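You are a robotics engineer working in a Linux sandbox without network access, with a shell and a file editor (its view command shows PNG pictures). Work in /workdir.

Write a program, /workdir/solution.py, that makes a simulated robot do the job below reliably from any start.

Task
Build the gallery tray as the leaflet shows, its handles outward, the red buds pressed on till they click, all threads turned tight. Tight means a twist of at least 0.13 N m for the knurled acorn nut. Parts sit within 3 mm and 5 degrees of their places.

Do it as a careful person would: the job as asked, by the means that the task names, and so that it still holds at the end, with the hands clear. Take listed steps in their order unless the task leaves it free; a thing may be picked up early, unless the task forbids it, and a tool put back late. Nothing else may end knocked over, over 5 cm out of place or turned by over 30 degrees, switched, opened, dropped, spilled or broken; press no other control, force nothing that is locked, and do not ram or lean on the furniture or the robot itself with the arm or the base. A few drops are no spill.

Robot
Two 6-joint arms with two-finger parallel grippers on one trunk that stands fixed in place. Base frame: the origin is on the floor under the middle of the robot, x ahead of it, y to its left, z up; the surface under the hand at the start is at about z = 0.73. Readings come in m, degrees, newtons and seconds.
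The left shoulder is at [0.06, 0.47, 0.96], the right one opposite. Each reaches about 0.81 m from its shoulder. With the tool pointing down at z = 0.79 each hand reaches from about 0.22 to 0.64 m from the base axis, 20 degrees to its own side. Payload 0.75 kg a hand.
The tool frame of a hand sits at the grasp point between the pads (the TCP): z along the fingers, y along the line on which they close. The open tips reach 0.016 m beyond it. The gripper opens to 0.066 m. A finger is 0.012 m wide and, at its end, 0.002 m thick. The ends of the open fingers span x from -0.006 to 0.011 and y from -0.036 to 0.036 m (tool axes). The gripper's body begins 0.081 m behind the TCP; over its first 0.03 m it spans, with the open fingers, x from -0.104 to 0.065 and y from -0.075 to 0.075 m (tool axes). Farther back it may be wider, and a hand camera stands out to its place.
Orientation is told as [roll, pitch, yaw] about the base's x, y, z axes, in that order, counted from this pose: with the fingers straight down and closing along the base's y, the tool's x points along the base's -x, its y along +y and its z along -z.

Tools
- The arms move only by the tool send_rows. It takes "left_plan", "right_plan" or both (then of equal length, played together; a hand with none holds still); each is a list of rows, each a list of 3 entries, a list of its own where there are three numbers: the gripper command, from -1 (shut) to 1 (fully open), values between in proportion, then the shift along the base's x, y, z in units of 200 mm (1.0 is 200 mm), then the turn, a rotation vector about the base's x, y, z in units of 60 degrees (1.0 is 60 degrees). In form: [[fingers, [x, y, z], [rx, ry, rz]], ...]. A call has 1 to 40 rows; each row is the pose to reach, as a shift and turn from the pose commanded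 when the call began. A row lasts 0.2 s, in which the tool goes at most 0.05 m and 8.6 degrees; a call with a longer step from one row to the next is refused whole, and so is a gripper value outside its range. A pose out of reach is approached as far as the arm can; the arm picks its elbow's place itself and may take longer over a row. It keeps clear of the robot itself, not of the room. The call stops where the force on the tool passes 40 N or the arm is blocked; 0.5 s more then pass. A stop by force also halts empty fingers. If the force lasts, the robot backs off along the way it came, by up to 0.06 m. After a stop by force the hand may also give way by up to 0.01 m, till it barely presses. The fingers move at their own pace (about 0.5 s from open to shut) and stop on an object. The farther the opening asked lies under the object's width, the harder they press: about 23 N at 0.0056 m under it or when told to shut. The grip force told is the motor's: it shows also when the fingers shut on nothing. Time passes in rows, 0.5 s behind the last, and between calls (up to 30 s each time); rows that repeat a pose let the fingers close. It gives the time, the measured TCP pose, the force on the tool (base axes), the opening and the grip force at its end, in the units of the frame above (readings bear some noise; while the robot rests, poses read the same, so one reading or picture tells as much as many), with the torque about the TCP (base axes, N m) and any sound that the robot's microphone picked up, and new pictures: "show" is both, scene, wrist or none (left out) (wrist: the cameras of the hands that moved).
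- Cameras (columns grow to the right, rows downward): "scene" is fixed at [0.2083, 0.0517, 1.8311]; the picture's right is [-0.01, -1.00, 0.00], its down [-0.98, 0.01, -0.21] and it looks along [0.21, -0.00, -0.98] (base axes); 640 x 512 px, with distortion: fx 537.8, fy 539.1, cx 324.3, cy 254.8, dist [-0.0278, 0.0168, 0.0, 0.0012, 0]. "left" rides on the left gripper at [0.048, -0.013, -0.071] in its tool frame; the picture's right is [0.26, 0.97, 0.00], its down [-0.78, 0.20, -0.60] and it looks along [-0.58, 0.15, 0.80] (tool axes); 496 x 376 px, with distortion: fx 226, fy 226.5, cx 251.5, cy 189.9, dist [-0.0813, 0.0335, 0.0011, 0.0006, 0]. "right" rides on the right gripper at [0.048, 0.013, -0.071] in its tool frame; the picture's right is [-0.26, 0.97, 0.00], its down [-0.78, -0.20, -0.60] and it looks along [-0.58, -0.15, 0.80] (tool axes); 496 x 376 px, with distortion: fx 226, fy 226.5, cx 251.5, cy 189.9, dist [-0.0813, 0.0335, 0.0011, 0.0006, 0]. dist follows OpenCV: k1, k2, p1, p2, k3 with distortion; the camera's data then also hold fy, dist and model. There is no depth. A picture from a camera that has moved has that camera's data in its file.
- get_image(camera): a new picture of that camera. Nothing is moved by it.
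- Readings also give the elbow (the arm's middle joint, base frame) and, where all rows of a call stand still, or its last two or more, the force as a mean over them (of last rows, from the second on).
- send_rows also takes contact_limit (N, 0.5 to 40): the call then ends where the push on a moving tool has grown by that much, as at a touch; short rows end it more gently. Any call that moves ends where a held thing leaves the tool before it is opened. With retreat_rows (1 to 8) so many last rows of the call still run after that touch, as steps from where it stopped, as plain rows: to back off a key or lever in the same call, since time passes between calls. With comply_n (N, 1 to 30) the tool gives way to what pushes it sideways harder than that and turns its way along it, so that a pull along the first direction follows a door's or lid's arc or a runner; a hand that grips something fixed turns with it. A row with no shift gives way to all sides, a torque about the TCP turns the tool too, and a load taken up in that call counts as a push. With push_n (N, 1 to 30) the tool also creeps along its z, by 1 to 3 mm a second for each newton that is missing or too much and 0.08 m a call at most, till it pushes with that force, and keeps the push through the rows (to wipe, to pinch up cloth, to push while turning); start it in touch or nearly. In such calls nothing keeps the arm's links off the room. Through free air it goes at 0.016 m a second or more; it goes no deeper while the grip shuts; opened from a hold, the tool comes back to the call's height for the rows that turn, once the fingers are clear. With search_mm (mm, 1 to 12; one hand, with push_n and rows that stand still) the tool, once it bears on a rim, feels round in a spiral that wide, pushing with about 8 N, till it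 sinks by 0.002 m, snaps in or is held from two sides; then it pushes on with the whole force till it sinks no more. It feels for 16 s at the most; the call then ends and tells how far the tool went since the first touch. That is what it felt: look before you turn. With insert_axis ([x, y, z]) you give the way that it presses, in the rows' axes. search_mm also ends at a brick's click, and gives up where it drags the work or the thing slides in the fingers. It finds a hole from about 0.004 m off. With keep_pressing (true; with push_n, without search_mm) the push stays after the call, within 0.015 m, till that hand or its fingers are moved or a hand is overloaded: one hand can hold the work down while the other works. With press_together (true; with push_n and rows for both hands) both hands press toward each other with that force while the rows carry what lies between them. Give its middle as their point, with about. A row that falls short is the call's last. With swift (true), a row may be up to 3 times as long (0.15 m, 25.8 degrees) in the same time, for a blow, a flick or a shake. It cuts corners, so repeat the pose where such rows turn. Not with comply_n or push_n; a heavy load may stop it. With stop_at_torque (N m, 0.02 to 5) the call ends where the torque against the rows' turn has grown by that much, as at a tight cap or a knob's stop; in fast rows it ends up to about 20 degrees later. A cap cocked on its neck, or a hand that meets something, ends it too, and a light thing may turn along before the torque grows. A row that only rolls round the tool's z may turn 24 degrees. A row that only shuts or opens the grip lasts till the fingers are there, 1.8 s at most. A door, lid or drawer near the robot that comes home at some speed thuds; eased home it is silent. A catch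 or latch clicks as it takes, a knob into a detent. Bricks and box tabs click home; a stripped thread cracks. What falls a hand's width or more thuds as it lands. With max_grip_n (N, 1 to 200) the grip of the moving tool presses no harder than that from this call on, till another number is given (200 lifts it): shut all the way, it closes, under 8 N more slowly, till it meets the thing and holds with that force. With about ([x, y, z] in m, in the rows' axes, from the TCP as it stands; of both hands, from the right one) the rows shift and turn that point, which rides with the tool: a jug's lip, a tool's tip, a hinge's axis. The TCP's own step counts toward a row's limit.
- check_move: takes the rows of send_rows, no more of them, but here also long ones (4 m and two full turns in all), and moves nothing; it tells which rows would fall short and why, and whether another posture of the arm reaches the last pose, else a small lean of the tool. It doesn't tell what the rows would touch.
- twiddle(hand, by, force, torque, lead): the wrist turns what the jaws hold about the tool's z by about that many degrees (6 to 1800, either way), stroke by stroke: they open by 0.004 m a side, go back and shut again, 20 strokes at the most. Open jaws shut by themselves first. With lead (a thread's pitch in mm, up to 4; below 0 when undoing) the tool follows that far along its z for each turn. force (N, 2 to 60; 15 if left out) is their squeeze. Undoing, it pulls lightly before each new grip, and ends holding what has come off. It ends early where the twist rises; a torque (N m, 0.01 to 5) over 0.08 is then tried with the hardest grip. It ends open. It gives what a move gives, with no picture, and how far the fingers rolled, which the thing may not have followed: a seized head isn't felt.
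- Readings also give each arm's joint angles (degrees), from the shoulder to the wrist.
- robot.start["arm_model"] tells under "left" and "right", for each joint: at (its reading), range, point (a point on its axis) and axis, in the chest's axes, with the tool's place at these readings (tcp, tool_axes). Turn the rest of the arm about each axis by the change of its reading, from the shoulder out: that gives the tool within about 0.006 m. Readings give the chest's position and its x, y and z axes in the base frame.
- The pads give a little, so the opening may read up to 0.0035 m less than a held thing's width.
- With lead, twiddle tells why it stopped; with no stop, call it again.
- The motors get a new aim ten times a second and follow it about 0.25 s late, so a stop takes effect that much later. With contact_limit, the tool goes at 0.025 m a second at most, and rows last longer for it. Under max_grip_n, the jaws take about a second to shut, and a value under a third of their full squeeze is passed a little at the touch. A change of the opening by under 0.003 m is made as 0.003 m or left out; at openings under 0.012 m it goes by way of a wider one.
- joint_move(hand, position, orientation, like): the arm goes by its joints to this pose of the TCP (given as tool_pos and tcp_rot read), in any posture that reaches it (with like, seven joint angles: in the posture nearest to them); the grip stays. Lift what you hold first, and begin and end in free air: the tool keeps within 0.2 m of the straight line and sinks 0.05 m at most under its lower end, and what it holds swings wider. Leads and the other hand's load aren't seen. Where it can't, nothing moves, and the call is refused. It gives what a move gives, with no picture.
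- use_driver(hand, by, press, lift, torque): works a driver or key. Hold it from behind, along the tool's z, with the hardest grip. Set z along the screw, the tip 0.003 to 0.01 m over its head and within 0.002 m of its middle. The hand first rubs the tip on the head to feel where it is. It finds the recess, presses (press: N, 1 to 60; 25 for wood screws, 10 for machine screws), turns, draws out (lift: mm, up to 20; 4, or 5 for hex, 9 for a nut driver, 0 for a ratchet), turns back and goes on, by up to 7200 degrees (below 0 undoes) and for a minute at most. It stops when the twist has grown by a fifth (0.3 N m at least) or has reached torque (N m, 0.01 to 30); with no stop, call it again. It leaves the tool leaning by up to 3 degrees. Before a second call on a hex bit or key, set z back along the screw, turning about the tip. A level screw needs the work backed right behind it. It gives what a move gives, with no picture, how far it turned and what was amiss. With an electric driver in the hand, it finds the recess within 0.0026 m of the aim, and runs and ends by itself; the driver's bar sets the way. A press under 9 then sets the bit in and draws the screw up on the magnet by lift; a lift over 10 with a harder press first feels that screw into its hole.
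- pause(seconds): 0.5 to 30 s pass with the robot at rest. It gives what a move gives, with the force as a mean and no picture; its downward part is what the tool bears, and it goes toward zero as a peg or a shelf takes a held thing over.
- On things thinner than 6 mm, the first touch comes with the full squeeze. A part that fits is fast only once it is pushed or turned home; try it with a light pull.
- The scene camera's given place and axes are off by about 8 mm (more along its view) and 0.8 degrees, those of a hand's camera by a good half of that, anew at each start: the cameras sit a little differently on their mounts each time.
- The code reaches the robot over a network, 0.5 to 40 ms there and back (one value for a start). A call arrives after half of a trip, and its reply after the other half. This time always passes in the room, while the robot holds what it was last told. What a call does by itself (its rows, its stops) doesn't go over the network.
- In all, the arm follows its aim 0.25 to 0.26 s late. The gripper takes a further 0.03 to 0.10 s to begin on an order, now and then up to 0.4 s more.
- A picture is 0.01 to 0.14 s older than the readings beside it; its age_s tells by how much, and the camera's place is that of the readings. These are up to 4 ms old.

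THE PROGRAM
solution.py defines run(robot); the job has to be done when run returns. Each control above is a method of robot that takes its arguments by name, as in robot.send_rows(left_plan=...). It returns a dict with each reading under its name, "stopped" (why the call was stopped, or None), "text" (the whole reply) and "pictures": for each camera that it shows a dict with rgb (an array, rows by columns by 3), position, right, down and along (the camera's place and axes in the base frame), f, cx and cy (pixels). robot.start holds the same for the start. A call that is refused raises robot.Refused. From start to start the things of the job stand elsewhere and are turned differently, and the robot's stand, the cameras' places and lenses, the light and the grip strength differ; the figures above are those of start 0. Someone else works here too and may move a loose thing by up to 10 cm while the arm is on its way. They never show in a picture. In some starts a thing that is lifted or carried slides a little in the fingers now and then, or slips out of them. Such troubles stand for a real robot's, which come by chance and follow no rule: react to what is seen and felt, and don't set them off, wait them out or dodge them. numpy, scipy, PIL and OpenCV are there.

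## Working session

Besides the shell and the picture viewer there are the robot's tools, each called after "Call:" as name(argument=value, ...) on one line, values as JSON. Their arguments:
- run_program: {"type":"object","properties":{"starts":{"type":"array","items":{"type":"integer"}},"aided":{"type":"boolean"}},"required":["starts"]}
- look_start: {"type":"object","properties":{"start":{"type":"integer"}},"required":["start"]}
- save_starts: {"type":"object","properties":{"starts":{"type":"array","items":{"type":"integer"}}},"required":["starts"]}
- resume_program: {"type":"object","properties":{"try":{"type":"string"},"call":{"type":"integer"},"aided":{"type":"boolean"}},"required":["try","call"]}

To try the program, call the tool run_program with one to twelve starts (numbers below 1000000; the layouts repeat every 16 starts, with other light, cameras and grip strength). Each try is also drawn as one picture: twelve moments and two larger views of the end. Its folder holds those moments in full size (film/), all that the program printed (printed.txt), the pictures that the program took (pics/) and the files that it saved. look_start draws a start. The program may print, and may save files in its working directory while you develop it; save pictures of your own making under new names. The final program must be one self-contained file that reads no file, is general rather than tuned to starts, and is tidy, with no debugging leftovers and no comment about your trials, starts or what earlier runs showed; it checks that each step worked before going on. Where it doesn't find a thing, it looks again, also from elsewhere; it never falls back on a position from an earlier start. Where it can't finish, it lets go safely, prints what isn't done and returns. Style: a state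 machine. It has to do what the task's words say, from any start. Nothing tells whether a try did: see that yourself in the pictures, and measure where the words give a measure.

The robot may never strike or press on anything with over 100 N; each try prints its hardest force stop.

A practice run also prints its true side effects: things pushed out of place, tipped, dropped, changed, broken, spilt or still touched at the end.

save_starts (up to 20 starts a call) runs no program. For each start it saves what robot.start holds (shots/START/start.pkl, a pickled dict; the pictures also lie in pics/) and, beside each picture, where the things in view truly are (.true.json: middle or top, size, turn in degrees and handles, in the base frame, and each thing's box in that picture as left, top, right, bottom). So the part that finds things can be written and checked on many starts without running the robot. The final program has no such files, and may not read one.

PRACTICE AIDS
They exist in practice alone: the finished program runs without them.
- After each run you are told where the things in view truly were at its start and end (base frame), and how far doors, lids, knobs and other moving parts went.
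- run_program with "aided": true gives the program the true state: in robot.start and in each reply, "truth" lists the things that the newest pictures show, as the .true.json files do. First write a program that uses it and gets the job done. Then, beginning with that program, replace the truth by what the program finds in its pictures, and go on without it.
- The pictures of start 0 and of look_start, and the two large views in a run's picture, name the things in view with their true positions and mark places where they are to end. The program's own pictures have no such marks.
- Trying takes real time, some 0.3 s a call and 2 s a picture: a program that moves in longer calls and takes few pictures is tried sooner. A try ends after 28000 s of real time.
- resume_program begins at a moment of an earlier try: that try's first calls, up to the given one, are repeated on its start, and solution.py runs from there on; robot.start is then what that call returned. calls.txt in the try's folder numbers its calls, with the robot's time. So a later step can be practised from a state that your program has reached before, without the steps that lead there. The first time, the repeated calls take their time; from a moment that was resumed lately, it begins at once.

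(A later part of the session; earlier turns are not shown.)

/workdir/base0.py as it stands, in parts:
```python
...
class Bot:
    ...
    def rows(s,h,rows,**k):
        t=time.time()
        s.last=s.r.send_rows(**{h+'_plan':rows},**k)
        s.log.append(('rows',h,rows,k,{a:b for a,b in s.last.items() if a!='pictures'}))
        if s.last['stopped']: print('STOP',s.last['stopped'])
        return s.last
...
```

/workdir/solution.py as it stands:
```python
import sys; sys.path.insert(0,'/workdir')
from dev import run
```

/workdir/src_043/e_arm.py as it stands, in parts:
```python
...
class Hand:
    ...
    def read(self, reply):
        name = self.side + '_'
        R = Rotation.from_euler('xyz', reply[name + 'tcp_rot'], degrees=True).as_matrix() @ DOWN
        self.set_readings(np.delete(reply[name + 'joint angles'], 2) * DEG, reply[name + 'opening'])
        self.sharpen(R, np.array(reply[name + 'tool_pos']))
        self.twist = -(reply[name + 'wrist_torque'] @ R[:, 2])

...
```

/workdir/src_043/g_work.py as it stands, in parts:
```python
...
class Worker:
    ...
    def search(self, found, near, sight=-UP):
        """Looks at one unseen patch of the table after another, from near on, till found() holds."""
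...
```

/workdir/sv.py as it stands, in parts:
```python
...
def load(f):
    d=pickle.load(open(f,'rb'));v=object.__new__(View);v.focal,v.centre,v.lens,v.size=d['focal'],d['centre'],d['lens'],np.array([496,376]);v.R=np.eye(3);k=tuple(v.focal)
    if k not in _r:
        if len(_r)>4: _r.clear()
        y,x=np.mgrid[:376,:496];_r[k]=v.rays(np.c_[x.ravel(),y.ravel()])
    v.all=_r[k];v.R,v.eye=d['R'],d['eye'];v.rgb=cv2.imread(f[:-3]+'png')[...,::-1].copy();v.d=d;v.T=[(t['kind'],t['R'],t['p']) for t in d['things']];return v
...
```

Call:
run_program(starts=[87], aided=true)

```text
start 87: the program ran to its end; ended at 422 s after 283 calls; force stops 0; side effects: none; picture: runs/044_start87/film.png
truly, at the start (base frame, m): cast foot frame middle [0.59, 0.045, 0.779], turned -90.0 degrees; chased oblong plate middle [0.59, 0.338, 0.747], turned -90.0 degrees; baluster middle [0.453, 0.175, 0.755], turned -90.0 degrees; baluster middle [0.362, 0.093, 0.755], turned -64.0 degrees; baluster middle [0.363, 0.283, 0.755], turned -147.0 degrees; baluster middle [0.331, 0.241, 0.738], turned -82.0 degrees; baluster middle [0.401, 0.168, 0.755], turned 3.0 degrees; baluster middle [0.337, 0.321, 0.738], turned 91.0 degrees; gallery rail middle [0.59, -0.252, 0.751], turned -90.0 degrees; scroll handle middle [0.412, -0.39, 0.756], turned -56.0 degrees; scroll handle middle [0.437, 0.449, 0.756], turned 179.0 degrees; rosette middle [0.468, -0.077, 0.744], turned -60.0 degrees; rosette middle [0.355, -0.02, 0.741], turned 13.0 degrees; knurled acorn nut middle [0.391, 0.023, 0.749], turned -171.0 degrees; knurled acorn nut middle [0.436, -0.247, 0.749], turned 172.0 degrees; knurled acorn nut middle [0.473, -0.167, 0.749], turned -59.0 degrees
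truly, at the end (base frame, m): cast foot frame middle [0.52, 0.345, 0.779], turned -91.0 degrees; chased oblong plate middle [0.519, 0.346, 0.769], turned -91.0 degrees; baluster middle [0.398, 0.226, 0.755], turned -106.0 degrees; baluster middle [0.362, 0.093, 0.755], turned -64.0 degrees; baluster middle [0.363, 0.283, 0.755], turned -147.0 degrees; baluster middle [0.473, 0.234, 0.78], turned 6.0 degrees; baluster middle [0.337, 0.321, 0.738], turned 91.0 degrees; gallery rail middle [0.59, -0.252, 0.751], turned -90.0 degrees; scroll handle middle [0.412, -0.39, 0.756], turned -56.0 degrees; rosette middle [0.468, -0.077, 0.744], turned -60.0 degrees; rosette middle [0.355, -0.02, 0.741], turned 13.0 degrees; knurled acorn nut middle [0.391, 0.026, 0.749], turned 99.0 degrees; knurled acorn nut middle [0.436, -0.244, 0.749], turned 83.0 degrees; knurled acorn nut middle [0.47, -0.168, 0.749], turned -148.0 degrees; knurled acorn nut middle [0.346, -0.241, 0.742], turned 151.0 degrees; enamel bud middle [0.422, -0.01, 0.748], turned 60.0 degrees
Setback in step "plate": stopped in row 4 (left hand): the held thing left the tool; the commanded pose is now the measured one.
  (call 66)
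Setback in step "plate": stopped in row 5 (left hand): the held thing left the tool; the commanded pose is now the measured one.
  (call 83)
Setback in step "plate": stopped in row 7 (left hand): the held thing left the tool; the commanded pose is now the measured one.
  (call 99)
Setback in step "plate": stopped in row 7 (left hand): the held thing left the tool; the commanded pose is now the measured one.
  (call 116)
Setback in step "plate": stopped in row 6 (left hand): the held thing left the tool; the commanded pose is now the measured one.
  (call 132)
Setback in step "plate": stopped in row 5 (left hand): the held thing left the tool; the commanded pose is now the measured one.
  (call 149)
Setback in step "plate": stopped in row 4 (left hand): the held thing left the tool; the commanded pose is now the measured one.
  (call 164)
Setback in step "plate": stopped in row 8 (left hand): the held thing left the tool; the commanded pose is now the measured one.
  (call 184)
Setback in step "plate": stopped in row 11 (left hand): the held thing left the tool; the commanded pose is now the measured one.
  (call 196)
  (call 283)
HALT time
state baluster calls 283 sim 422s real 677s cpu 38s setbacks 10
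```

```bash
cd /workdir; cp sol_043.py solution.py; cat tt; ./tt 044_start87 45 180 210 2>/dev/null | head -150
```

```text
#!/bin/bash
./trc runs/$1 $2 $3 ${4:-150} | grep -v " find \|free_h\|let_go\| pick \|go r\| search" | sed 's/  */ /g; s/\[ /[/g; s/ q \[.*//; s/; the commanded.*//'
 45 74.8 go l 1 [453.2 179.4 771.1] miss [0.2 -0.2 -0.5] [0.1 0.3 0.2] op30.4 Fz2
 46 75.7 line_up 0.2 [-0.1 -0.2 0. ] h4.3
 48 77.7 sink 766.1 miss 0.7 off [0.6 -0.8 0.7] op30.4 Fz1
 49 78.6 fingers [] -> 15.6
 49 78.6 put_down [left]
 50 82.4 go l 3 [400.3 228.7 788.6] miss [-0.6 -0.3 -0.9] [0. -0. 0.2] op15.6 Fz2
 51 82.4 look l 51 plat:0.98/67 balu:0.00/36X balu*:0.96/79 | baluster[0.8 0.1 1. ]t1/0
 52 84.2 go l 1 [400.5 229.7 770. ] miss [-0.4 -1. 0.5] [0.1 0. -0.2] op15.6 Fz2
 53 85.7 go l 1 [400.5 229.7 764. ] miss [0.3 -0.3 2.7] [-0.1 0.1 -0.2] T op15.6 Fz7
 54 87.3 fingers [0.0256] -> 25.4
 55 88.8 go l 1 [399.6 230.1 801.9] miss [0.7 -0.6 1. ] [-0.1 -0.1 0.3] op25.4 Fz-4
 55 88.8 ===== make_room
 55 88.8 ===== plate
 55 88.8 grasp [plate@[590 337 740],[left]]
 56 92.8 go l 3 [499. 346.2 783.8] miss [-1.2 0.4 0. ] [0.2 -0.2 -0.2] op13.7 Fz2
 57 92.8 look l 57 plat:0.94/121 hand:0.38/30X | 
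 58 94.7 go l 1 [499. 346.2 763.8] miss [0.5 -0.6 0.2] [-0.2 -0.2 -0.6] op13.7 Fz2
 59 95.8 line_up 0.9 [0.9 -0. 0. ] h5.2
 61 98.0 sink 757.3 miss 1.8 off [2.6 0.1 0.3] op13.3 Fz8
 63 99.9 fingers [] -> 2.7
 64 102.6 go l 1 [497.6 346.1 808.9] miss [-2.8 -0.8 -3.5] [0. 0.8 -0.4] op5.1 Fz-5
 65 102.6 look l 65 hand:0.10/16X plat*:0.74/263 | plate[0.7 -0.4 -0. ]t13/13
 65 102.6 mount [[seat-plate[0 0]]]
 65 102.6 engage []
 66 104.6 !! stopped in row 4 (left hand): the held thing left the tool
 66 104.6 SETBACK stopped in row 4 (left hand): the held thing left the tool
 66 104.6 lower [left]
 66 104.6 forget [plate@[587 334 791]]
 67 105.6 fingers [0.007] -> 5.9
 69 108.2 joint_move left None [0.5019, 0.3421, 0.906] [-13.0, 15.9, 84.3]
 69 108.2 go l 1 [498.7 344.2 900.6] miss [4.3 -1.9 6.6] [-0.4 -1. 0.3] op5.9 Fz-0
 69 108.2 ===== plate
 70 109.9 go l 1 [586.8 359.7 888.3] miss [-0.2 0.6 -1.7] [-0.1 -0.1 0.1] op65.5 Fz-1
 71 109.9 look l 71 | 
 71 109.9 grasp [plate@[588 334 742],[left]]
 73 119.4 go l 2 [496.1 337.8 786.5] miss [-0.1 -0.4 -0.3] [0.2 0.2 -0.5] op14.0 Fz2
 74 119.4 look l 74 fram:0.49/166X plat:0.93/184 | frame[0.1 -0.5 -0. ]t0/0
 75 121.1 go l 1 [496.5 338.1 766. ] miss [-0.7 0.5 -0.4] [0.1 0.3 -0.1] op14.0 Fz3
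 76 122.0 line_up 0.2 [-0.1 -0.2 0. ] h4.5
 78 124.0 sink 759.5 miss 1.8 off [1. -0.5 0.3] op14.0 Fz6
 80 125.7 fingers [] -> 2.7
 81 128.4 go l 1 [493.5 337.7 810.9] miss [-1.9 -0.4 -4.6] [-0. 0.8 -0. ] op6.6 Fz-6
 82 128.4 look l 82 fram:0.43/81X plat*:0.86/245 | frame[0.1 -0.5 -0. ]t0/0 plate[0.7 -2.2 -1. ]t13/14
 82 128.4 mount [[seat-plate[0 0]]]
 82 128.4 engage []
 83 130.7 !! stopped in row 5 (left hand): the held thing left the tool
 83 130.7 SETBACK stopped in row 5 (left hand): the held thing left the tool
 83 130.7 lower [left]
 83 130.7 forget [plate@[583 332 805]]
 84 131.6 fingers [0.007] -> 5.9
 86 134.1 joint_move left None [0.4978, 0.336, 0.9082] [13.3, -15.2, -97.6]
 86 134.1 go l 1 [493.8 337. 900.2] miss [5.1 -1.8 9.8] [-0.2 -1.4 0. ] op5.9 Fz-1
 86 134.1 ===== plate
 87 136.6 go l 1 [571.6 321.1 888.3] miss [0. -0.3 -0.4] [-0.1 0.2 -0.1] op65.5 Fz-0
 88 136.6 look l 88 fram:0.75/255 hand:0.46/44X | frame[0.1 -0.5 -0. ]t0/0
 88 136.6 grasp [plate@[573 334 741],[left]]
 89 141.4 go l 2 [481.2 337.8 786.8] miss [-0.7 0.7 0.7] [0.4 0. -0.3] op14.0 Fz2
 90 141.4 look l 90 fram:0.45/116X plat:0.90/193 | frame[0.1 -0.5 -0.1]t0/0
 91 143.0 go l 1 [481.4 337.7 766.3] miss [0.2 0.8 -0.6] [0.3 -0.1 0.1] op14.0 Fz2
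 92 143.9 line_up 1.2 [1.2 0. 0. ] h4.3
 94 146.0 sink 759.8 miss 1.6 off [1.8 -0.7 0.1] op14.0 Fz7
 96 147.6 fingers [] -> 2.7
 97 150.3 go l 1 [479.3 337.1 811.1] miss [-4.5 -0. -5.1] [0.2 1. -0.2] op6.6 Fz-6
 98 150.3 look l 98 mat:0.44/27X fram:0.20/78X plat*:0.88/247 | frame[0.1 -0.5 -0.1]t0/0 plate[0.4 -2.7 -1.4]t13/13
 98 150.3 mount [[seat-plate[0 0]]]
 98 150.3 engage []
 99 153.0 !! stopped in row 7 (left hand): the held thing left the tool
 99 153.0 SETBACK stopped in row 7 (left hand): the held thing left the tool
 99 153.0 lower [left]
 99 153.0 forget [plate@[567 329 822]]
 100 153.9 fingers [0.007] -> 5.9
 102 156.2 joint_move left None [0.4807, 0.336, 0.9063] [13.0, -15.3, -97.7]
 102 156.2 go l 1 [477.4 335.9 900.4] miss [4.3 -0.6 7.8] [-0.3 -1. 0.4] op5.9 Fz-1
 102 156.2 ===== plate
 103 159.3 go l 2 [545.2 321.1 890.3] miss [0.1 -0.2 -1.1] [0.1 0.1 0.1] op65.5 Fz2
 104 159.3 look l 104 fram:0.83/187 | frame[0.1 -0.5 -0.1]t0/0
 104 159.3 grasp [plate@[559 332 741],[left]]
 106 169.8 go l 2 [468.1 344.2 784.1] miss [-0.9 -0.5 0.5] [-0.1 -0.2 -0.1] op14.4 Fz1
 107 169.8 look l 107 plat:0.98/122 | 
 108 171.6 go l 1 [468.2 343.8 764.1] miss [-0. 0.3 0.8] [0.2 -0.1 0. ] op14.4 Fz2
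 110 173.4 line_up 1.4 [0.9 1.1 0. ] h5.8
 112 175.7 sink 757.6 miss 1.1 off [1.3 1.2 -0.4] op14.0 Fz6
 113 176.6 fingers [] -> 2.7
 114 179.3 go l 1 [466.1 344.8 808.5] miss [-3.4 -0.4 -4.4] [0.2 0.9 -0.2] op6.6 Fz-6
 115 179.3 look l 115 plat*:0.81/256 | plate[0.2 -0.7 -1.3]t13/13
 115 179.3 mount [[seat-plate[0 0]]]
 115 179.3 engage []
 116 181.8 !! stopped in row 7 (left hand): the held thing left the tool
 116 181.8 SETBACK stopped in row 7 (left hand): the held thing left the tool
 116 181.8 lower [left]
 116 181.8 forget [plate@[554 329 820]]
 117 183.1 fingers [0.007] -> 5.9
 119 185.3 joint_move left None [0.4681, 0.3416, 0.9073] [-12.9, 15.9, 81.8]
 119 185.3 go l 1 [465.3 343.6 900. ] miss [4. -1.5 8.1] [-0.4 -1. 0.2] op5.9 Fz-1
 119 185.3 ===== plate
 120 187.6 go l 2 [560.4 359.7 890.9] miss [-4. -0.8 -3.7] [0.1 0.9 -0.1] op65.9 Fz1
 121 187.6 look l 121 | 
 121 187.6 grasp [plate@[545 330 741],[left]]
 122 191.4 go l 2 [453.9 343.5 783.7] miss [1.7 -0.8 1.2] [-0.1 -0.3 -0.3] op14.4 Fz1
 123 191.4 look l 123 plat:0.91/158 | 
 124 193.0 go l 1 [454.3 343.3 763.7] miss [1.9 0.5 0.4] [-0.1 -0.4 -0.2] op14.4 Fz2
 125 193.9 line_up 1.0 [0.4 -0.9 0. ] h4.9
 127 196.2 sink 757.2 miss 1.4 off [1.2 -0.7 -0.1] op14.0 Fz9
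 129 197.8 fingers [] -> 2.7
 130 200.6 go l 1 [452.1 342.6 808.4] miss [-2.1 0.4 -3.6] [0.1 0.8 0.1] op6.6 Fz-6
 131 200.6 look l 131 plat*:0.80/254 | plate[0.2 -0. -1.2]t14/14
 131 200.6 mount [[seat-plate[0 0]]]
 131 200.6 engage []
 132 203.2 !! stopped in row 6 (left hand): the held thing left the tool
 132 203.2 SETBACK stopped in row 6 (left hand): the held thing left the tool
 132 203.2 lower [left]
 132 203.2 forget [plate@[541 328 819]]
 133 204.4 fingers [0.007] -> 5.9
 135 206.7 joint_move left None [0.456, 0.3406, 0.907] [-13.1, 15.4, 81.3]
 135 206.7 go l 1 [452.5 342.1 900. ] miss [4.5 -1.2 7.8] [-0.2 -1.1 0.2] op5.9 Fz-0
 135 206.7 ===== plate
 136 209.0 go l 2 [534. 359.7 888.9] miss [-0.3 0.5 -0.5] [-0. -0.1 -0.1] op65.9 Fz3
 137 209.0 look l 137 | 
 137 209.0 grasp [plate@[536 328 741],[left]]
 139 218.4 go l 2 [444.2 335.2 786. ] miss [0.1 -0.1 -0.1] [0.2 0.2 -0.3] op14.4 Fz2
 140 218.4 look l 140 fram:0.11/21X plat:0.94/186 hand:0.00/23X | frame[0.1 -0.5 -0.1]t0/0
 141 220.2 go l 1 [444.6 335.3 766. ] miss [-0.6 1.1 -0.9] [-0.1 0.1 -0.1] op14.4 Fz2
 142 221.1 line_up 0.9 [-0.9 0.3 0. ] h3.7
 144 223.1 sink 759.5 miss 1.7 off [0.3 0.2 0.2] op14.0 Fz8
 146 224.8 fingers [] -> 2.7
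 147 227.5 go l 1 [441. 335.7 810.9] miss [-2.2 -0. -3.3] [0.1 0.9 0.2] op6.6 Fz-7
 148 227.5 look l 148 mat:0.43/59X fram:0.21/12X plat*:0.90/248 | frame[0.1 -0.5 -0.1]t0/0 plate[0.3 -1.2 -0.4]t14/14
 148 227.5 mount [[seat-plate[0 0]]]
 148 227.5 engage []
 149 229.7 !! stopped in row 5 (left hand): the held thing left the tool
 149 229.7 SETBACK stopped in row 5 (left hand): the held thing left the tool
 149 229.7 lower [left]
 149 229.7 forget [plate@[529 326 804]]
 150 230.9 fingers [0.007] -> 5.9
 152 233.3 joint_move left None [0.4434, 0.3333, 0.9066] [12.8, -15.2, -99.3]
 152 233.3 go l 1 [440. 335.4 900. ] miss [4.3 -2.7 8.1] [-0.3 -1.1 0.2] op5.9 Fz0
 152 233.3 ===== plate
 153 236.1 go l 1 [515.6 326.4 888.4] miss [-1.1 -0.1 0. ] [-0. -0.1 0. ] op65.9 Fz0
 154 236.1 look l 154 fram:0.78/255 balu:0.37/24X balu:0.43/37X | frame[0.1 -0.5 -0.1]t0/0
 154 236.1 grasp [plate@[528 327 741],[left]]
 155 241.6 go l 2 [436.5 334.2 786.5] miss [-0.5 -0.4 -0.1] [0. 0.1 -0.4] op14.0 Fz2
 156 241.6 look l 156 fram:0.05/14X plat:0.94/192 hand:0.06/26X | frame[0.1 -0.4 -0.1]t0/0
 157 243.4 go l 1 [436.5 334.2 766.1] miss [1.9 0.1 -0.1] [-0. -0.2 -0.3] op14.0 Fz2
 157 243.4 line_up 0.8 [-0.6 0.6 0. ] h4.9
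 159 245.6 sink 759.6 miss 2.0 off [0.3 -0.2 0.5] op14.0 Fz11
 161 247.3 fingers [] -> 2.7
 162 250.0 go l 1 [433.4 334.3 811.3] miss [-2.7 -0.9 -3.4] [-0. 0.8 -0.4] op5.1 Fz-5
 163 250.0 look l 163 mat:0.45/55X fram:0.37/18X plat*:0.87/246 | frame[0.1 -0.4 -0.1]t0/0 plate[0.7 -0.8 -0.7]t13/13
 163 250.0 mount [[seat-plate[0 0]]]
 163 250.0 engage []
```

```bash
cd /workdir; ./tt 044_start87 163 260 200 | head -100; cat > q1.py <<'E'
import pickle,glob,re,numpy as np,sys
np.set_printoptions(linewidth=200,suppress=True,precision=1)
for d in sorted(glob.glob('runs/04[024]_start*'))+sorted(glob.glob('runs/038_start*')):
    try: rows={n:(k,r) for n,k,r in pickle.load(open(d+'/rows.pkl','rb'))}
    except Exception as e: continue
    T=open(d+'/trace.txt').read().split('\n')
    out=[]
    for i,l in enumerate(T):
        m=re.search(r'plat\*.*plate\[.*?\]t(\d+)/(\d+)',l)
        if m and 'mount' in T[i+1]:
            n=int(l.split()[0]);r=rows[n-1][1];r0=rows[n-2][1];r2=rows[n+1][1]
            out.append(f"F{r0['left_finger_force']:.0f}/{r['left_finger_force']:.0f} op{r['left_opening']*1e3:.1f} t{m.group(2)} ->op{r2['left_opening']*1e3:.1f}{' LOST' if r2['stopped'] else ''}")
    print(d[5:],' | '.join(out))
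E
python q1.py
```

```text
 163 250.0 look l 163 mat:0.45/55X fram:0.37/18X plat*:0.87/246 | frame[0.1 -0.4 -0.1]t0/0 plate[0.7 -0.8 -0.7]t13/13
 163 250.0 mount [[seat-plate[0 0]]]
 163 250.0 engage []
 164 252.0 !! stopped in row 4 (left hand): the held thing left the tool
 164 252.0 SETBACK stopped in row 4 (left hand): the held thing left the tool
 164 252.0 lower [left]
 164 252.0 forget [plate@[523 325 791]]
 165 252.9 fingers [0.007] -> 5.9
 167 255.6 joint_move left None [0.436, 0.3323, 0.905] [11.6, -15.4, -99.5]
 167 255.6 go l 1 [433.7 333.6 899.9] miss [3.5 -1.7 6.6] [-0.2 -0.8 0.2] op5.9 Fz-2
 167 255.6 ===== plate
 168 258.3 go l 1 [489.3 326.4 888.4] miss [-0.8 0.1 -0.7] [-0.1 -0.1 -0.2] op65.9 Fz0
 169 258.3 look l 169 fram:0.89/188 balu:0.43/35X | frame[0.1 -0.5 -0.1]t0/0
 169 258.3 grasp [plate@[522 325 741],[left]]
 171 269.0 go l 2 [612.6 315.9 787. ] miss [-0.8 -0.7 -0.8] [-0.1 0.3 0.3] op14.0 Fz2
 172 269.0 look l 172 plat:0.85/183 | 
 173 273.5 go l 3 [431.6 342.4 783.9] miss [-0.9 -1.4 -0.4] [-0.1 -0.1 -0.1] op14.0 Fz2
 174 273.5 look l 174 plat:0.90/150 | 
 175 275.4 go l 1 [431.7 342.1 763.9] miss [-0.7 0.4 -0.4] [0.2 0.2 -0.2] op14.0 Fz3
 177 277.2 line_up 0.5 [-0.5 -0.2 0. ] h3.9
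 179 279.2 sink 757.4 miss 1.3 off [0.9 -0.1 -0.3] op14.0 Fz7
 181 280.9 fingers [] -> 2.7
 182 283.6 go l 1 [429.6 342.2 808.5] miss [-2.6 0.7 -4.4] [0.1 0.6 0. ] op6.6 Fz-5
 183 283.6 look l 183 plat*:0.83/247 | plate[0.4 -0.2 0.3]t13/13
 183 283.6 mount [[seat-plate[0 0]]]
 183 283.6 engage []
 184 286.2 !! stopped in row 8 (left hand): the held thing left the tool
 184 286.2 SETBACK stopped in row 8 (left hand): the held thing left the tool
 184 286.2 lower [left]
 184 286.2 forget [plate@[518 323 831]]
 185 287.1 fingers [0.007] -> 5.9
 187 289.2 joint_move left None [0.434, 0.3415, 0.9066] [-13.1, 15.0, 78.4]
 187 289.2 go l 1 [430.7 342.6 900. ] miss [4.6 -0.7 7.7] [-0.3 -1.2 0.2] op5.9 Fz-1
 187 289.2 ===== plate
 188 291.3 go l 2 [513.9 334.6 900.3] miss [-0.6 -0.8 -0.8] [-0.2 -0.1 -0.4] op65.9 Fz2
 189 291.3 look l 189 balu:0.38/55X | 
 189 291.3 grasp [plate@[510 324 755],[left]]
 190 294.7 go l 2 [421.1 341.4 812.6] miss [1. 0.3 0.8] [0.1 0.2 0. ] op13.7 Fz3
 191 294.7 look l 191 plat:0.83/134 hand:0.25/34X | 
 192 297.0 go l 1 [422. 341.4 793.1] miss [0.1 -0. -0.2] [0.2 -0.1 -0. ] op13.7 Fz3
 193 297.9 line_up 0.3 [-0. 0.3 0. ] h4.7
 194 299.2 sink 786.6 miss -0.1 off [-0.5 -0.6 -1.6] op13.7 Fz2
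 195 300.1 fingers [] -> 3.5
 196 303.5 !! stopped in row 11 (left hand): the held thing left the tool
 196 303.5 SETBACK stopped in row 11 (left hand): the held thing left the tool
 196 303.5 lower [left]
 196 303.5 forget [plate@[510 325 817]]
 197 304.4 fingers [0.007] -> 5.9
 199 307.1 joint_move left None [0.4207, 0.3424, 0.9054] [-9.5, 7.5, 80.7]
 199 307.1 go l 1 [417.5 342.6 900. ] miss [3.8 -1.5 6.3] [-0.3 -1. 0.3] op5.9 Fz-0
 199 307.1 ===== plate
 200 308.8 go l 1 [507.6 359.8 888.3] miss [-0.3 0.9 -0.8] [-0.1 -0.1 0. ] op65.9 Fz-1
 201 308.8 forget [baluster@[398 226 740]]
 201 308.8 look l 201 balu:0.40/47X balu:0.00/59X | 
 201 308.8 grasp [plate@[500 326 756],[left]]
 203 318.2 go l 2 [407.7 337.2 811.1] miss [-0.8 -0.6 -0.3] [0.1 0.2 -0.3] op14.4 Fz3
 204 318.2 look l 204 plat:0.90/300 | 
 205 320.6 go l 1 [407.9 337. 791.2] miss [0.1 -1.1 0.1] [0. -0.1 -0. ] op14.4 Fz2
 206 321.5 line_up 1.3 [-1.1 0.7 0. ] h5.1
 207 322.9 sink 784.7 miss -0.1 off [-1.3 0.6 -1.6] op14.4 Fz2
 208 323.8 fingers [] -> 4.7
 209 326.5 go l 1 [403.7 339. 832.4] miss [-3. 1.2 -4.3] [0.3 0.9 0.2] op5.5 Fz-6
 210 326.5 look l 210 fram:0.00/8X plat*:0.86/239 | frame[0. -0.4 -0.1]t0/0 plate[0.6 -1.2 0.4]t5/4
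 210 326.5 mount [[seat-plate[0 0]]]
 210 326.5 engage []
 211 329.5 go l 1 [400.5 340.1 874. ] miss [-0.8 0.9 -0.9] [0.2 -0.1 -0. ] op5.5 Fz-7
 212 335.0 go l 2 [495.7 40.8 864.7] miss [-1.4 -0.5 -0.8] [0. 0.3 -0. ] op5.5 Fz-3
 212 335.0 post_watcher []
 214 338.6 look l 214 fram:0.90/98 rail:0.62/55 plat*:0.76/252 | frame[0.1 -0.4 -0.1]t0/0 plate[0.4 -1.2 0.4]t1/2
 215 338.6 look r 215 fing*:0.29/56X fram:0.84/159 plat:0.92/336 | frame[0. -0.5 -0.1]t0/0 plate[-0.3 -0.6 0. ]t2/2
 216 340.2 go l 1 [496.3 40.2 855.8] miss [-2.2 -1.4 -2. ] [-0.2 0.7 -0. ] op5.5 Fz-4
 217 340.2 look l 217 fram:0.91/95 rail:0.63/69 plat*:0.79/250 | frame[0. -0.5 -0.1]t0/0 plate[-0.4 -0.4 -0. ]t1/1
 218 340.2 look r 218 fing*:0.19/56X fram:0.83/130 plat:0.94/331 | frame[0.1 -0.5 -0.1]t0/0 plate[-0.3 -0.1 -0.3]t1/1
 219 341.7 go l 1 [496. 40.2 847.5] miss [0.6 -1.2 2.3] [-0.2 -0.1 -0. ] op5.5 Fz-4
 220 341.7 look l 220 fram:0.93/98 rail:0.65/77 plat*:0.80/251 | frame[0.1 -0.5 -0.1]t0/0 plate[0.4 -0.7 -0.3]t0/0
 221 341.7 look r 221 fing*:0.19/56X fram:0.81/127 plat:0.94/329 | frame[0.1 -0.5 -0.1]t0/0 plate[0.5 -1.5 1.2]t0/0
 222 343.2 go l 1 [496. 40.2 842.6] miss [1.9 0. 2.9] [-0.3 -0.2 0.3] op5.5 Fz-4
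 223 343.2 look l 223 fram:0.95/97 rail:0.68/72 plat*:0.86/250 | frame[0.1 -0.5 -0.1]t0/0 plate[0.5 -1. -1.1]t0/0
 224 343.2 look r 224 fing*:0.21/56X fram:0.78/126 plat:0.94/326 | frame[0.1 -0.5 -0.1]t0/0 plate[0.4 -0.9 -0.9]t0/0
 224 343.2 slip_on [0]
 225 344.4 go l 1 [496.1 40.1 840.5] miss [-1.2 1.8 -3.9] [0.3 0.3 0.1] op5.5 Fz-2
 226 345.6 line_up 0.8 [-0.4 -0.4 0. ] h0.7
 227 347.1 sink 826.5 miss 0.9 off [-0.9 0.5 -7.9] op5.5 Fz-3
 228 347.1 look l 228 fram:0.72/91 rail:0.70/83 plat*:0.74/241 | frame[0.1 -0.5 -0.1]t0/0 plate[-0. -0.9 -0.5]t0/0
 229 347.1 look r 229 fing*:0.13/56X fram:0.69/116 plat:0.92/292 | frame[0.1 -0.5 -0.1]t0/0 plate[-0.4 -0.6 -0.3]t0/0
 229 347.1 slip_on -> True
 229 347.1 engage -> True
 229 347.1 push_home []
 230 348.7 go l 1 [496.3 40.2 816.6] miss [-0.5 0.3 -0.5] [0.2 0.1 0.1] T op5.5 Fz-1
 231 350.1 go l 1 [496.3 40.2 805.5] miss [-0.4 -0.6 0.4] [-0.1 -0. 0. ] T op5.5 Fz-0
 232 351.4 go l 1 [496.3 40.2 794.4] miss [-0. -0.8 1.1] [-0.2 -0. 0.1] T op5.5 Fz-0
 233 352.7 go l 1 [496.3 40.2 783.2] miss [-0.9 -0.1 -1.8] [0. 0.2 0.1] T op5.5 Fz-2
 234 353.6 go l 1 [496.3 40.2 776.7] miss [0.2 -0.8 2.8] [-0.2 -0.1 0. ] T op5.5 Fz1
 235 355.0 fingers [0.0115] -> 11.3
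 236 356.8 go l 1 [496.1 40.3 839.7] miss [-0.2 -0. 1.1] [-0.1 0.1 -0.1] op11.3 Fz-2
 237 356.8 look l 237 fram:0.40/85X plat:0.83/278 rail:0.85/145 | frame[0.1 -0.5 -0.1]t0/0
 238 356.8 look r 238 fing*:0.24/56X fram:0.63/134 plat:0.91/235 | frame[0.2 -0.5 -0.1]t0/0
 238 356.8 attach [plate@[589 45 762],seat-plate[0 0]]
 238 356.8 ===== draw
 238 356.8 drag [plate@[590 44 762],[525.1 351.8 740. ]]
040_start55 F28/27 op3.6 t4 ->op3.7
040_start56 F33/34 op2.7 t10 ->op2.7
040_start57 F21/21 op6.5 t10 ->op6.5
040_start58 F33/32 op2.8 t9 ->op2.8
040_start59 F34/33 op2.6 t10 ->op2.6
040_start61 F26/26 op4.3 t1 ->op4.5
040_start62 F33/33 op2.7 t9 ->op2.7
040_start63 F33/33 op2.7 t10 ->op2.7
040_start64 F30/30 op2.7 t9 ->op2.7
040_start65 F33/33 op2.6 t10 ->op2.7
040_start66 F33/33 op2.7 t10 ->op2.7
040_start67 F33/33 op2.6 t9 ->op2.6
042_start68 F21/21 op6.3 t11 ->op6.3
042_start69 
042_start70 F33/34 op2.6 t9 ->op2.6
042_start71 F32/32 op2.7 t9 ->op2.7
042_start72 F22/23 op5.8 t9 ->op6.1
042_start73 F32/33 op2.6 t10 ->op2.6
042_start74 F33/33 op2.7 t9 ->op2.7
042_start75 F30/30 op2.7 t10 ->op2.7
042_start76 F33/33 op2.6 t10 ->op2.6
042_start77 F27/27 op4.7 t2 ->op5.3
042_start78 F28/28 op2.6 t9 ->op2.9
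042_start79 F27/27 op3.5 t5 ->op3.5
044_start87 F25/25 op5.1 t13 ->op0.0 LOST | F25/25 op6.6 t14 ->op0.0 LOST | F25/26 op6.6 t13 ->op0.0 LOST | F25/25 op6.6 t13 ->op0.0 LOST | F25/25 op6.6 t14 ->op0.0 LOST | F25/25 op6.6 t14 ->op0.0 LOST | F25/25 op5.1 t13 ->op0.0 LOST | F24/25 op6.6 t13 ->op0.0 LOST | F25/25 op5.5 t4 ->op5.5
038_start43 F33/33 op2.6 t9 ->op2.7
038_start45 F33/33 op2.6 t10 ->op2.6
038_start46 F33/33 op2.6 t9 ->op2.7
038_start47 F33/34 op2.6 t10 ->op2.6
038_start51 F22/22 op7.2 t17 ->op0.0 LOST | F22/22 op6.0 t9 ->op6.0
038_start53 F33/33 op2.7 t10 ->op2.7
```

```bash
cd /workdir; grep -n "PINCHES" -A14 src/f_plan.py | head -120; grep -n "DROOP\b" -B1 -A3 src/b_models.py | head -60
```

```text
8:PINCHES = {
9-    'frame': [((0, 72 * s, 32), 1, 5.2, 22) for s in (1, -1)],
10-    'plate': [((0, 91.5 * s, 2.6), 1, 2.1, 14) for s in (1, -1)] + [((131.5 * s, 0, 3.5), 0, 2.1, 16) for s in (1, -1)],
11-    'rail': [((0, 71.8 * s, 1), 1, 14.6, 26) for s in (1, -1)] + [((114.6 * s, 0, 1), 0, 20.4, 32) for s in (1, -1)],
12-    'handle': [((0, 0, 1.5), 0, 19.2, 25.5)] + [((0, 42 * s, 1.5), 0, 19.2, 28) for s in (1, -1)],
13-    'handle upside down': [((0, y, 6.5), 0, 19.2, 30) for y in (0, 42, -42)],
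14-    'handle on edge': [((0, y, 4), 2, 8, 18) for y in (0, 42, -42)],
15-}
16-# Heavy parts: the least and the most (degrees) by which they droop from the pinch, as the grip is strong or weak.
17-DROOP = {'frame': (4, 9), 'plate': (1, 23), 'rail': (0, 2)}
18-# Small parts: the height on their axis that meets this point of the pads (tool axes, mm), to move or to mount them.
19-MOVING_HOLD = {'baluster': (15, (4.5, 0, 11)), 'nut': (9, (4.5, 0, 11)), 'rosette': (4, (4.2, 0, 13)),
20-               'bud': (8, (4.5, 0, 11))}
21-MOUNTING_HOLD = {'baluster': (20, (3, 0, 11)), 'nut': (7, (.5, 0, 11)), 'rosette': (4, (4, 0, 13.3)),
22-                 'bud': (7, (3, 0, 11))}
--
275:            pinches = PINCHES['handle']
276-        elif mounting or up > -.8 and abs(across) < .8:
277-            pinches = []
278-        else:
279:            pinches = PINCHES['handle upside down' if up < -.8 else 'handle on edge']
280-        return [*self.large_grips(handle, pinches), *(() if mounting else self.loop_grips(handle))]
281-
282-    def grips(self, thing, mounting):
283-        if thing.kind in RADIUS:
284-            return self.small_grips(thing, mounting)
285-        if thing.kind == 'handle':
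286-            return self.handle_grips(thing, mounting)
287-        sides = 4 if thing.kind == 'rail' and not mounting else 2
288:        return self.large_grips(thing, PINCHES[thing.kind][:sides], (0,) if tilt_of(thing.R) < 4 * DEG else (0, 8, 16))
289-
290-    def best_pick(self, thing, hands, grips, goals):
291-        """The cheapest (cost, hand, grip) that can take the thing and bring it to one of the goals, or None."""
292-        obstacles, grips = self.obstacles(thing), list(grips)
293-        if not grips:
294-            return None
295-        Rs, ps = np.array([g.R for g in grips]), np.array([g.p for g in grips])
296-        variety = sum(.8 * ((Rs * R).sum((1, 2)) > 1 + 2 * np.cos(25 * DEG)) for R in thing.spurned)
297-        options = [(cost + grip.cost, hand, grip) for hand in hands for cost, grip in zip(
298-            hand.effort(Rs, ps, hand.joints) + hand.effort(Rs, ps + .1 * UP) / 2 + variety, grips) if cost < np.inf]
299-        best, least = (np.inf,), goals.least if goals else 0
300-        wanted = ASTRIDE if thing.kind == 'plate' and not thing.parent and thing.p[2] > MAT_TOP + .02 else 6 * MM
301-        for cost, hand, grip in sorted(options, key=lambda option: option[0]):
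302-            if cost + least >= best[0]:
```

```bash
cd /workdir; cat src/b_models.py
```

```text
# ---------------------------------------------------------------- the parts' shapes

(OTHER, FINGER, MAT, FRAME_TOP, FRAME_SIDE, STUD, FLOOR, RIM, RAIL_TOP, RAIL_SIDE, HANDLE_TOP, HANDLE_SIDE, LOOP,
 BALUSTER_SIDE, BALUSTER_END, ROSETTE_FACE, ROSETTE_SIDE, NUT_SIDE, NUT_BASE, NUT_DOME, BUD_SIDE, BUD_BASE,
 HOLE) = range(23)


class Surface:
    """A skin of quads over rows of points (mm), with a picture class for each band between two rows."""

    def __init__(self, rows, classes, spacing=3.):
        rows = np.array(rows, float) * MM
        bands, around = rows.shape[0] - 1, rows.shape[1]
        ahead = np.roll(rows, -1, 1)
        self.quads = np.stack([rows[:-1], ahead[:-1], ahead[1:], rows[1:]], 2).reshape(-1, 4, 3)
        self.normals = unit(np.cross(self.quads[:, 2] - self.quads[:, 0], self.quads[:, 3] - self.quads[:, 1]))
        self.offsets = (self.normals * self.quads.mean(1)).sum(1)
        self.classes = np.repeat(np.broadcast_to(classes, bands), around)
        self.centre = (rows.min((0, 1)) + rows.max((0, 1))) / 2
        self.radius = np.linalg.norm(rows - self.centre, axis=2).max()
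        face = np.arange(bands * around).reshape(bands, around)
        rim = np.pad(face, ((1, 1), (0, 0)), constant_values=-1)
        sides = np.c_[np.r_[rim[:-1].ravel(), face.ravel()], np.r_[rim[1:].ravel(), np.roll(face, 1, 1).ravel()]]
        starts = np.r_[rows.reshape(-1, 3), rows[:-1].reshape(-1, 3)]
        spans = np.r_[ahead.reshape(-1, 3), rows[1:].reshape(-1, 3)] - starts
        pieces = np.ceil(np.linalg.norm(spans, axis=1) / (spacing * MM) - 1e-6).astype(int)
        edge = np.repeat(np.arange(len(spans)), pieces)
        rank = np.arange(len(edge)) - np.repeat(np.cumsum(pieces) - pieces, pieces)
        self.spans = spans[edge] / pieces[edge, None]
        self.points = starts[edge] + self.spans * (rank[:, None] + .5)
        self.sides = sides[edge]

    def outline(self, eye):
        """Which edge pieces are a silhouette or a border between classes from this eye."""
        shown = np.r_[np.where(self.normals @ eye > self.offsets + 1e-7, self.classes, -1), -1][self.sides]
        return shown[:, 0] != shown[:, 1]

    def cast(self, eye, rays):
        """The rays that meet the surface, with the distance and the class of each."""
        to = self.centre - eye
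        reach = to @ to - self.radius ** 2
        near = np.flatnonzero(rays @ to > np.sqrt(reach)) if reach > 0 else np.arange(len(rays))
        height = self.offsets - self.normals @ eye
        front = np.flatnonzero(height < -1e-7)
        if not len(near) or not len(front):
            return near[:0], np.zeros(0), near[:0]
        corners = self.quads[front] - eye
        walls = np.cross(corners, np.roll(corners, -1, 1)).astype('f4')
        picked = rays[near].astype('f4')
        inside = picked @ walls[:, 0].T <= 1e-12
        for k in (1, 2, 3):
            inside &= picked @ walls[:, k].T <= 1e-12
        ray, face = np.nonzero(inside)
        ray, face = near[ray], front[face]
        distance = height[face] / np.minimum((rays[ray] * self.normals[face]).sum(1), -1e-9)
        order = np.argsort(-distance)
        return ray[order], distance[order], self.classes[face[order]]


def lathe(profile, classes, at=(0, 0), around=24):
    """A solid of revolution from (radius, height) pairs that run from below, round the outside, to the top."""
    angles = np.arange(around) * 2 * np.pi / around
    grow = 1 + (1 - np.cos(np.pi / around)) * 2 / 3
    return Surface([np.c_[at[0] + grow * r * np.cos(angles), at[1] + grow * r * np.sin(angles), np.full(around, z)]
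                    for r, z in profile], classes)


def hole(radius, height, at=(0, 0), down=False):
    return lathe([(0, height - .05), (radius, height - .05)] if down else [(radius, height + .05), (0, height + .05)],
                 HOLE, at, 12)


def slab(profile, classes, spacing=3.):
    """The like of a lathe for rounded oblongs: (half length, half width, corner radius, height)."""
    quarter = np.repeat(np.arange(4), 5)
    angles = (quarter + np.tile(np.linspace(0, 1, 5), 4)) * np.pi / 2
    sx, sy = np.array([1, -1, -1, 1])[quarter], np.array([1, 1, -1, -1])[quarter]
    return Surface([np.c_[sx * (a - r) + r * np.cos(angles), sy * (b - r) + r * np.sin(angles), np.full(20, z)]
                    for a, b, r, z in profile], classes, spacing)


def band(outer, inner, low, high, side, top):
    return slab([(*outer, low), (*outer, high), (*inner, high), (*inner, low)], [side, top, side])


def tube(path, radii):
    path = np.array(path, float)
    along = unit(np.gradient(path, axis=0))
    across = unit(np.cross(along[0], along[len(path) // 2]))
    angles = np.arange(10)[:, None] * np.pi / 5
    return Surface([p + r * (np.cos(angles) * across + np.sin(angles) * np.cross(t, across))
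                    for p, t, r in zip(path, along, radii)], LOOP)


def finger(side):
    sections = (-25, -15.7, 17, 4.1, 19.9), (16.2, -.72, 9.1, 0, 2.05), (16.2, 4, 4, 1, 1)
    rows = [[(x, side * y, z) for x, y in ((far, pad), (near, pad), (near, back), (far, back))][::-side]
            for z, far, near, pad, back in sections]
    return Surface([r[::-1] for r in rows], FINGER, 2.)


CORNER_STUDS = [(112, 45), (-112, 45), (-112, -45), (112, -45)]
MIDDLE_STUDS = [(0, 72), (0, -72)]
STUDS = CORNER_STUDS + MIDDLE_STUDS
HALF_LOOP = [(2.2, 26.9, 6.6), (16.3, 25.7, 15.4), (26.9, 19.2, 23.1), (32.1, 11.3, 26.1)]
LOOP_APEX = (34.6, 0, 27.5)
HALF_BALUSTER = [(0, 0), (8.58, 0), (8.58, 2.5), (5.67, 5.2), (7.64, 10)]
SHAPES = {
    'mat': [slab([(435.4, 160.3, .1, 0), (0, 0, 0, 0)], MAT, 6.)],
    'frame': [band((120.2, 80.2, 12.3), (103.8, 63.8, 5.8), 14.5, 22, FRAME_SIDE, FRAME_TOP)]
    + [lathe([(2.7, 22), (2.7, 66.2), (2.93, 66.5), (2.93, 76.8), (2, 78), (0, 78)], STUD, at, 12)
       for at in CORNER_STUDS]
    + [lathe([(2.6, 22), (2.6, 74.4), (1.5, 75.6), (0, 75.6)], STUD, at, 12) for at in MIDDLE_STUDS]
    + [lathe([(4.7, 0), (8.2, 3), (9.4, 6), (8.2, 9), (5.7, 14.5)], FRAME_SIDE, (x, y), 12)
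       for x in (109, -109) for y in (69, -69)],
    'plate': [slab([(132.6, 92.5, 4.9, 0), (132.6, 92.5, 4.9, 14), (130.5, 90.4, 2.8, 14), (130.5, 90.4, 2.8, 2.5),
                    (0, 0, 0, 2.5)], [RIM, RIM, RIM, FLOOR])] + [hole(3.5, 2.5, at) for at in STUDS],
    'rail': [band((124.85, 79.1, 10.5), (104.4, 64.5, 5), 0, 8, RAIL_SIDE, RAIL_TOP)]
    + [hole(3.4, 8, at) for at in STUDS],
    'handle': [slab([(0, 0, 0, 0), (9.6, 55.1, 8, 0), (9.6, 55.1, 8, 8), (0, 0, 0, 8)],
                    [HANDLE_TOP, HANDLE_SIDE, HANDLE_TOP]),
               tube(HALF_LOOP + [LOOP_APEX] + [(x, -y, z) for x, y, z in HALF_LOOP[::-1]],
                    [2.9, 3.4, 3.5, 3.9, 4.5, 3.9, 3.5, 3.4, 2.9])]
    + [hole(3.5, z, (0, y), down=not z) for y in (45, -45) for z in (0, 8)],
    'baluster': [lathe(HALF_BALUSTER + [(7.9, 15)] + [(r, 30 - z) for r, z in HALF_BALUSTER[::-1]],
                       [BALUSTER_END] + [BALUSTER_SIDE] * 8 + [BALUSTER_END]), hole(3.9, 30), hole(3.9, 0, down=True)],
    'rosette': [lathe([(0, 0), (11.8, 0), (11.8, 8), (0, 8)], [ROSETTE_FACE, ROSETTE_SIDE, ROSETTE_FACE]),
                hole(3.9, 8), hole(3.9, 0, down=True)],
    'nut': [lathe([(0, 0), (9.1, 0), (9.1, 14.2), (7, 14.2), (5.6, 19.5), (3.6, 22.5), (0, 24.1)],
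                  [NUT_BASE, NUT_SIDE] + [NUT_DOME] * 4), hole(4, 0, down=True)],
    'bud': [lathe([(0, 0), (7.4, 0), (7.9, 4), (7.6, 9), (6.1, 14), (2.9, 18), (0, 20.2)], [BUD_BASE] + [BUD_SIDE] * 5),
            hole(3.6, 0, down=True)],
    'finger+': [finger(1)],
    'finger-': [finger(-1)],
}
CLASSES = {kind: sorted({int(c) for s in shape for c in s.classes} - {HOLE}) for kind, shape in SHAPES.items()}
CLOUDS = {kind: np.concatenate([s.points for s in shape]) for kind, shape in SHAPES.items()}
BRIGHT = list(range(HANDLE_TOP, BUD_SIDE)) + [HOLE]
COUNT = {'frame': 1, 'plate': 1, 'rail': 1, 'handle': 2, 'baluster': 6, 'nut': 4, 'rosette': 2, 'bud': 2}
LARGE = ('plate', 'rail', 'frame', 'handle')
RADIUS = {'baluster': 8.5 * MM, 'nut': 9.1 * MM, 'rosette': 12 * MM, 'bud': 7.9 * MM}
HEIGHT = {'baluster': 30 * MM, 'nut': 24 * MM, 'rosette': 8 * MM, 'bud': 20 * MM}
RESTING_TILTS = {'baluster': (90,), 'nut': (90, 122), 'rosette': (22, 43, 90), 'bud': (90, 125, 180)}
# A handle rests on its bar, leans on its loop, lies on either edge of its bar or lies upside down.
RESTING_ROLLS = (0, 41, 90, -90, -151)
MIDDLE = {'handle': np.array([8, 0, 10]) * MM, **{kind: UP * height / 2 for kind, height in HEIGHT.items()}}
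FEET = {kind: np.array([(x * a, y * b, 0) for a in (1, -1) for b in (1, -1)]) * MM for kind, x, y in (
    ('frame', 111, 71), ('plate', 25, 25), ('handle', 9, 12), ('baluster', 4, 4), ('nut', 4, 4), ('rosette', 4, 4),
    ('bud', 4, 4))}
TABLE_TOP = .73
MAT_TOP = .74
BOARD = np.array([438, 164]) * MM


def cast(models, eye, rays):
    """For each ray the distance, class and index of the nearest of the models (kind, R, p) that it meets."""
    distance, classes, which = np.full(len(rays), 9.), np.zeros(len(rays), int), np.full(len(rays), -1)
    for index, (kind, R, p) in enumerate(models):
        own_eye, own_rays = (eye - p) @ R, rays @ R
        for surface in SHAPES[kind]:
            ray, far, met = surface.cast(own_eye, own_rays)
            nearer = far < distance[ray]
            ray = ray[nearer]
            distance[ray], classes[ray], which[ray] = far[nearer], met[nearer], index
    return distance, classes, which
```

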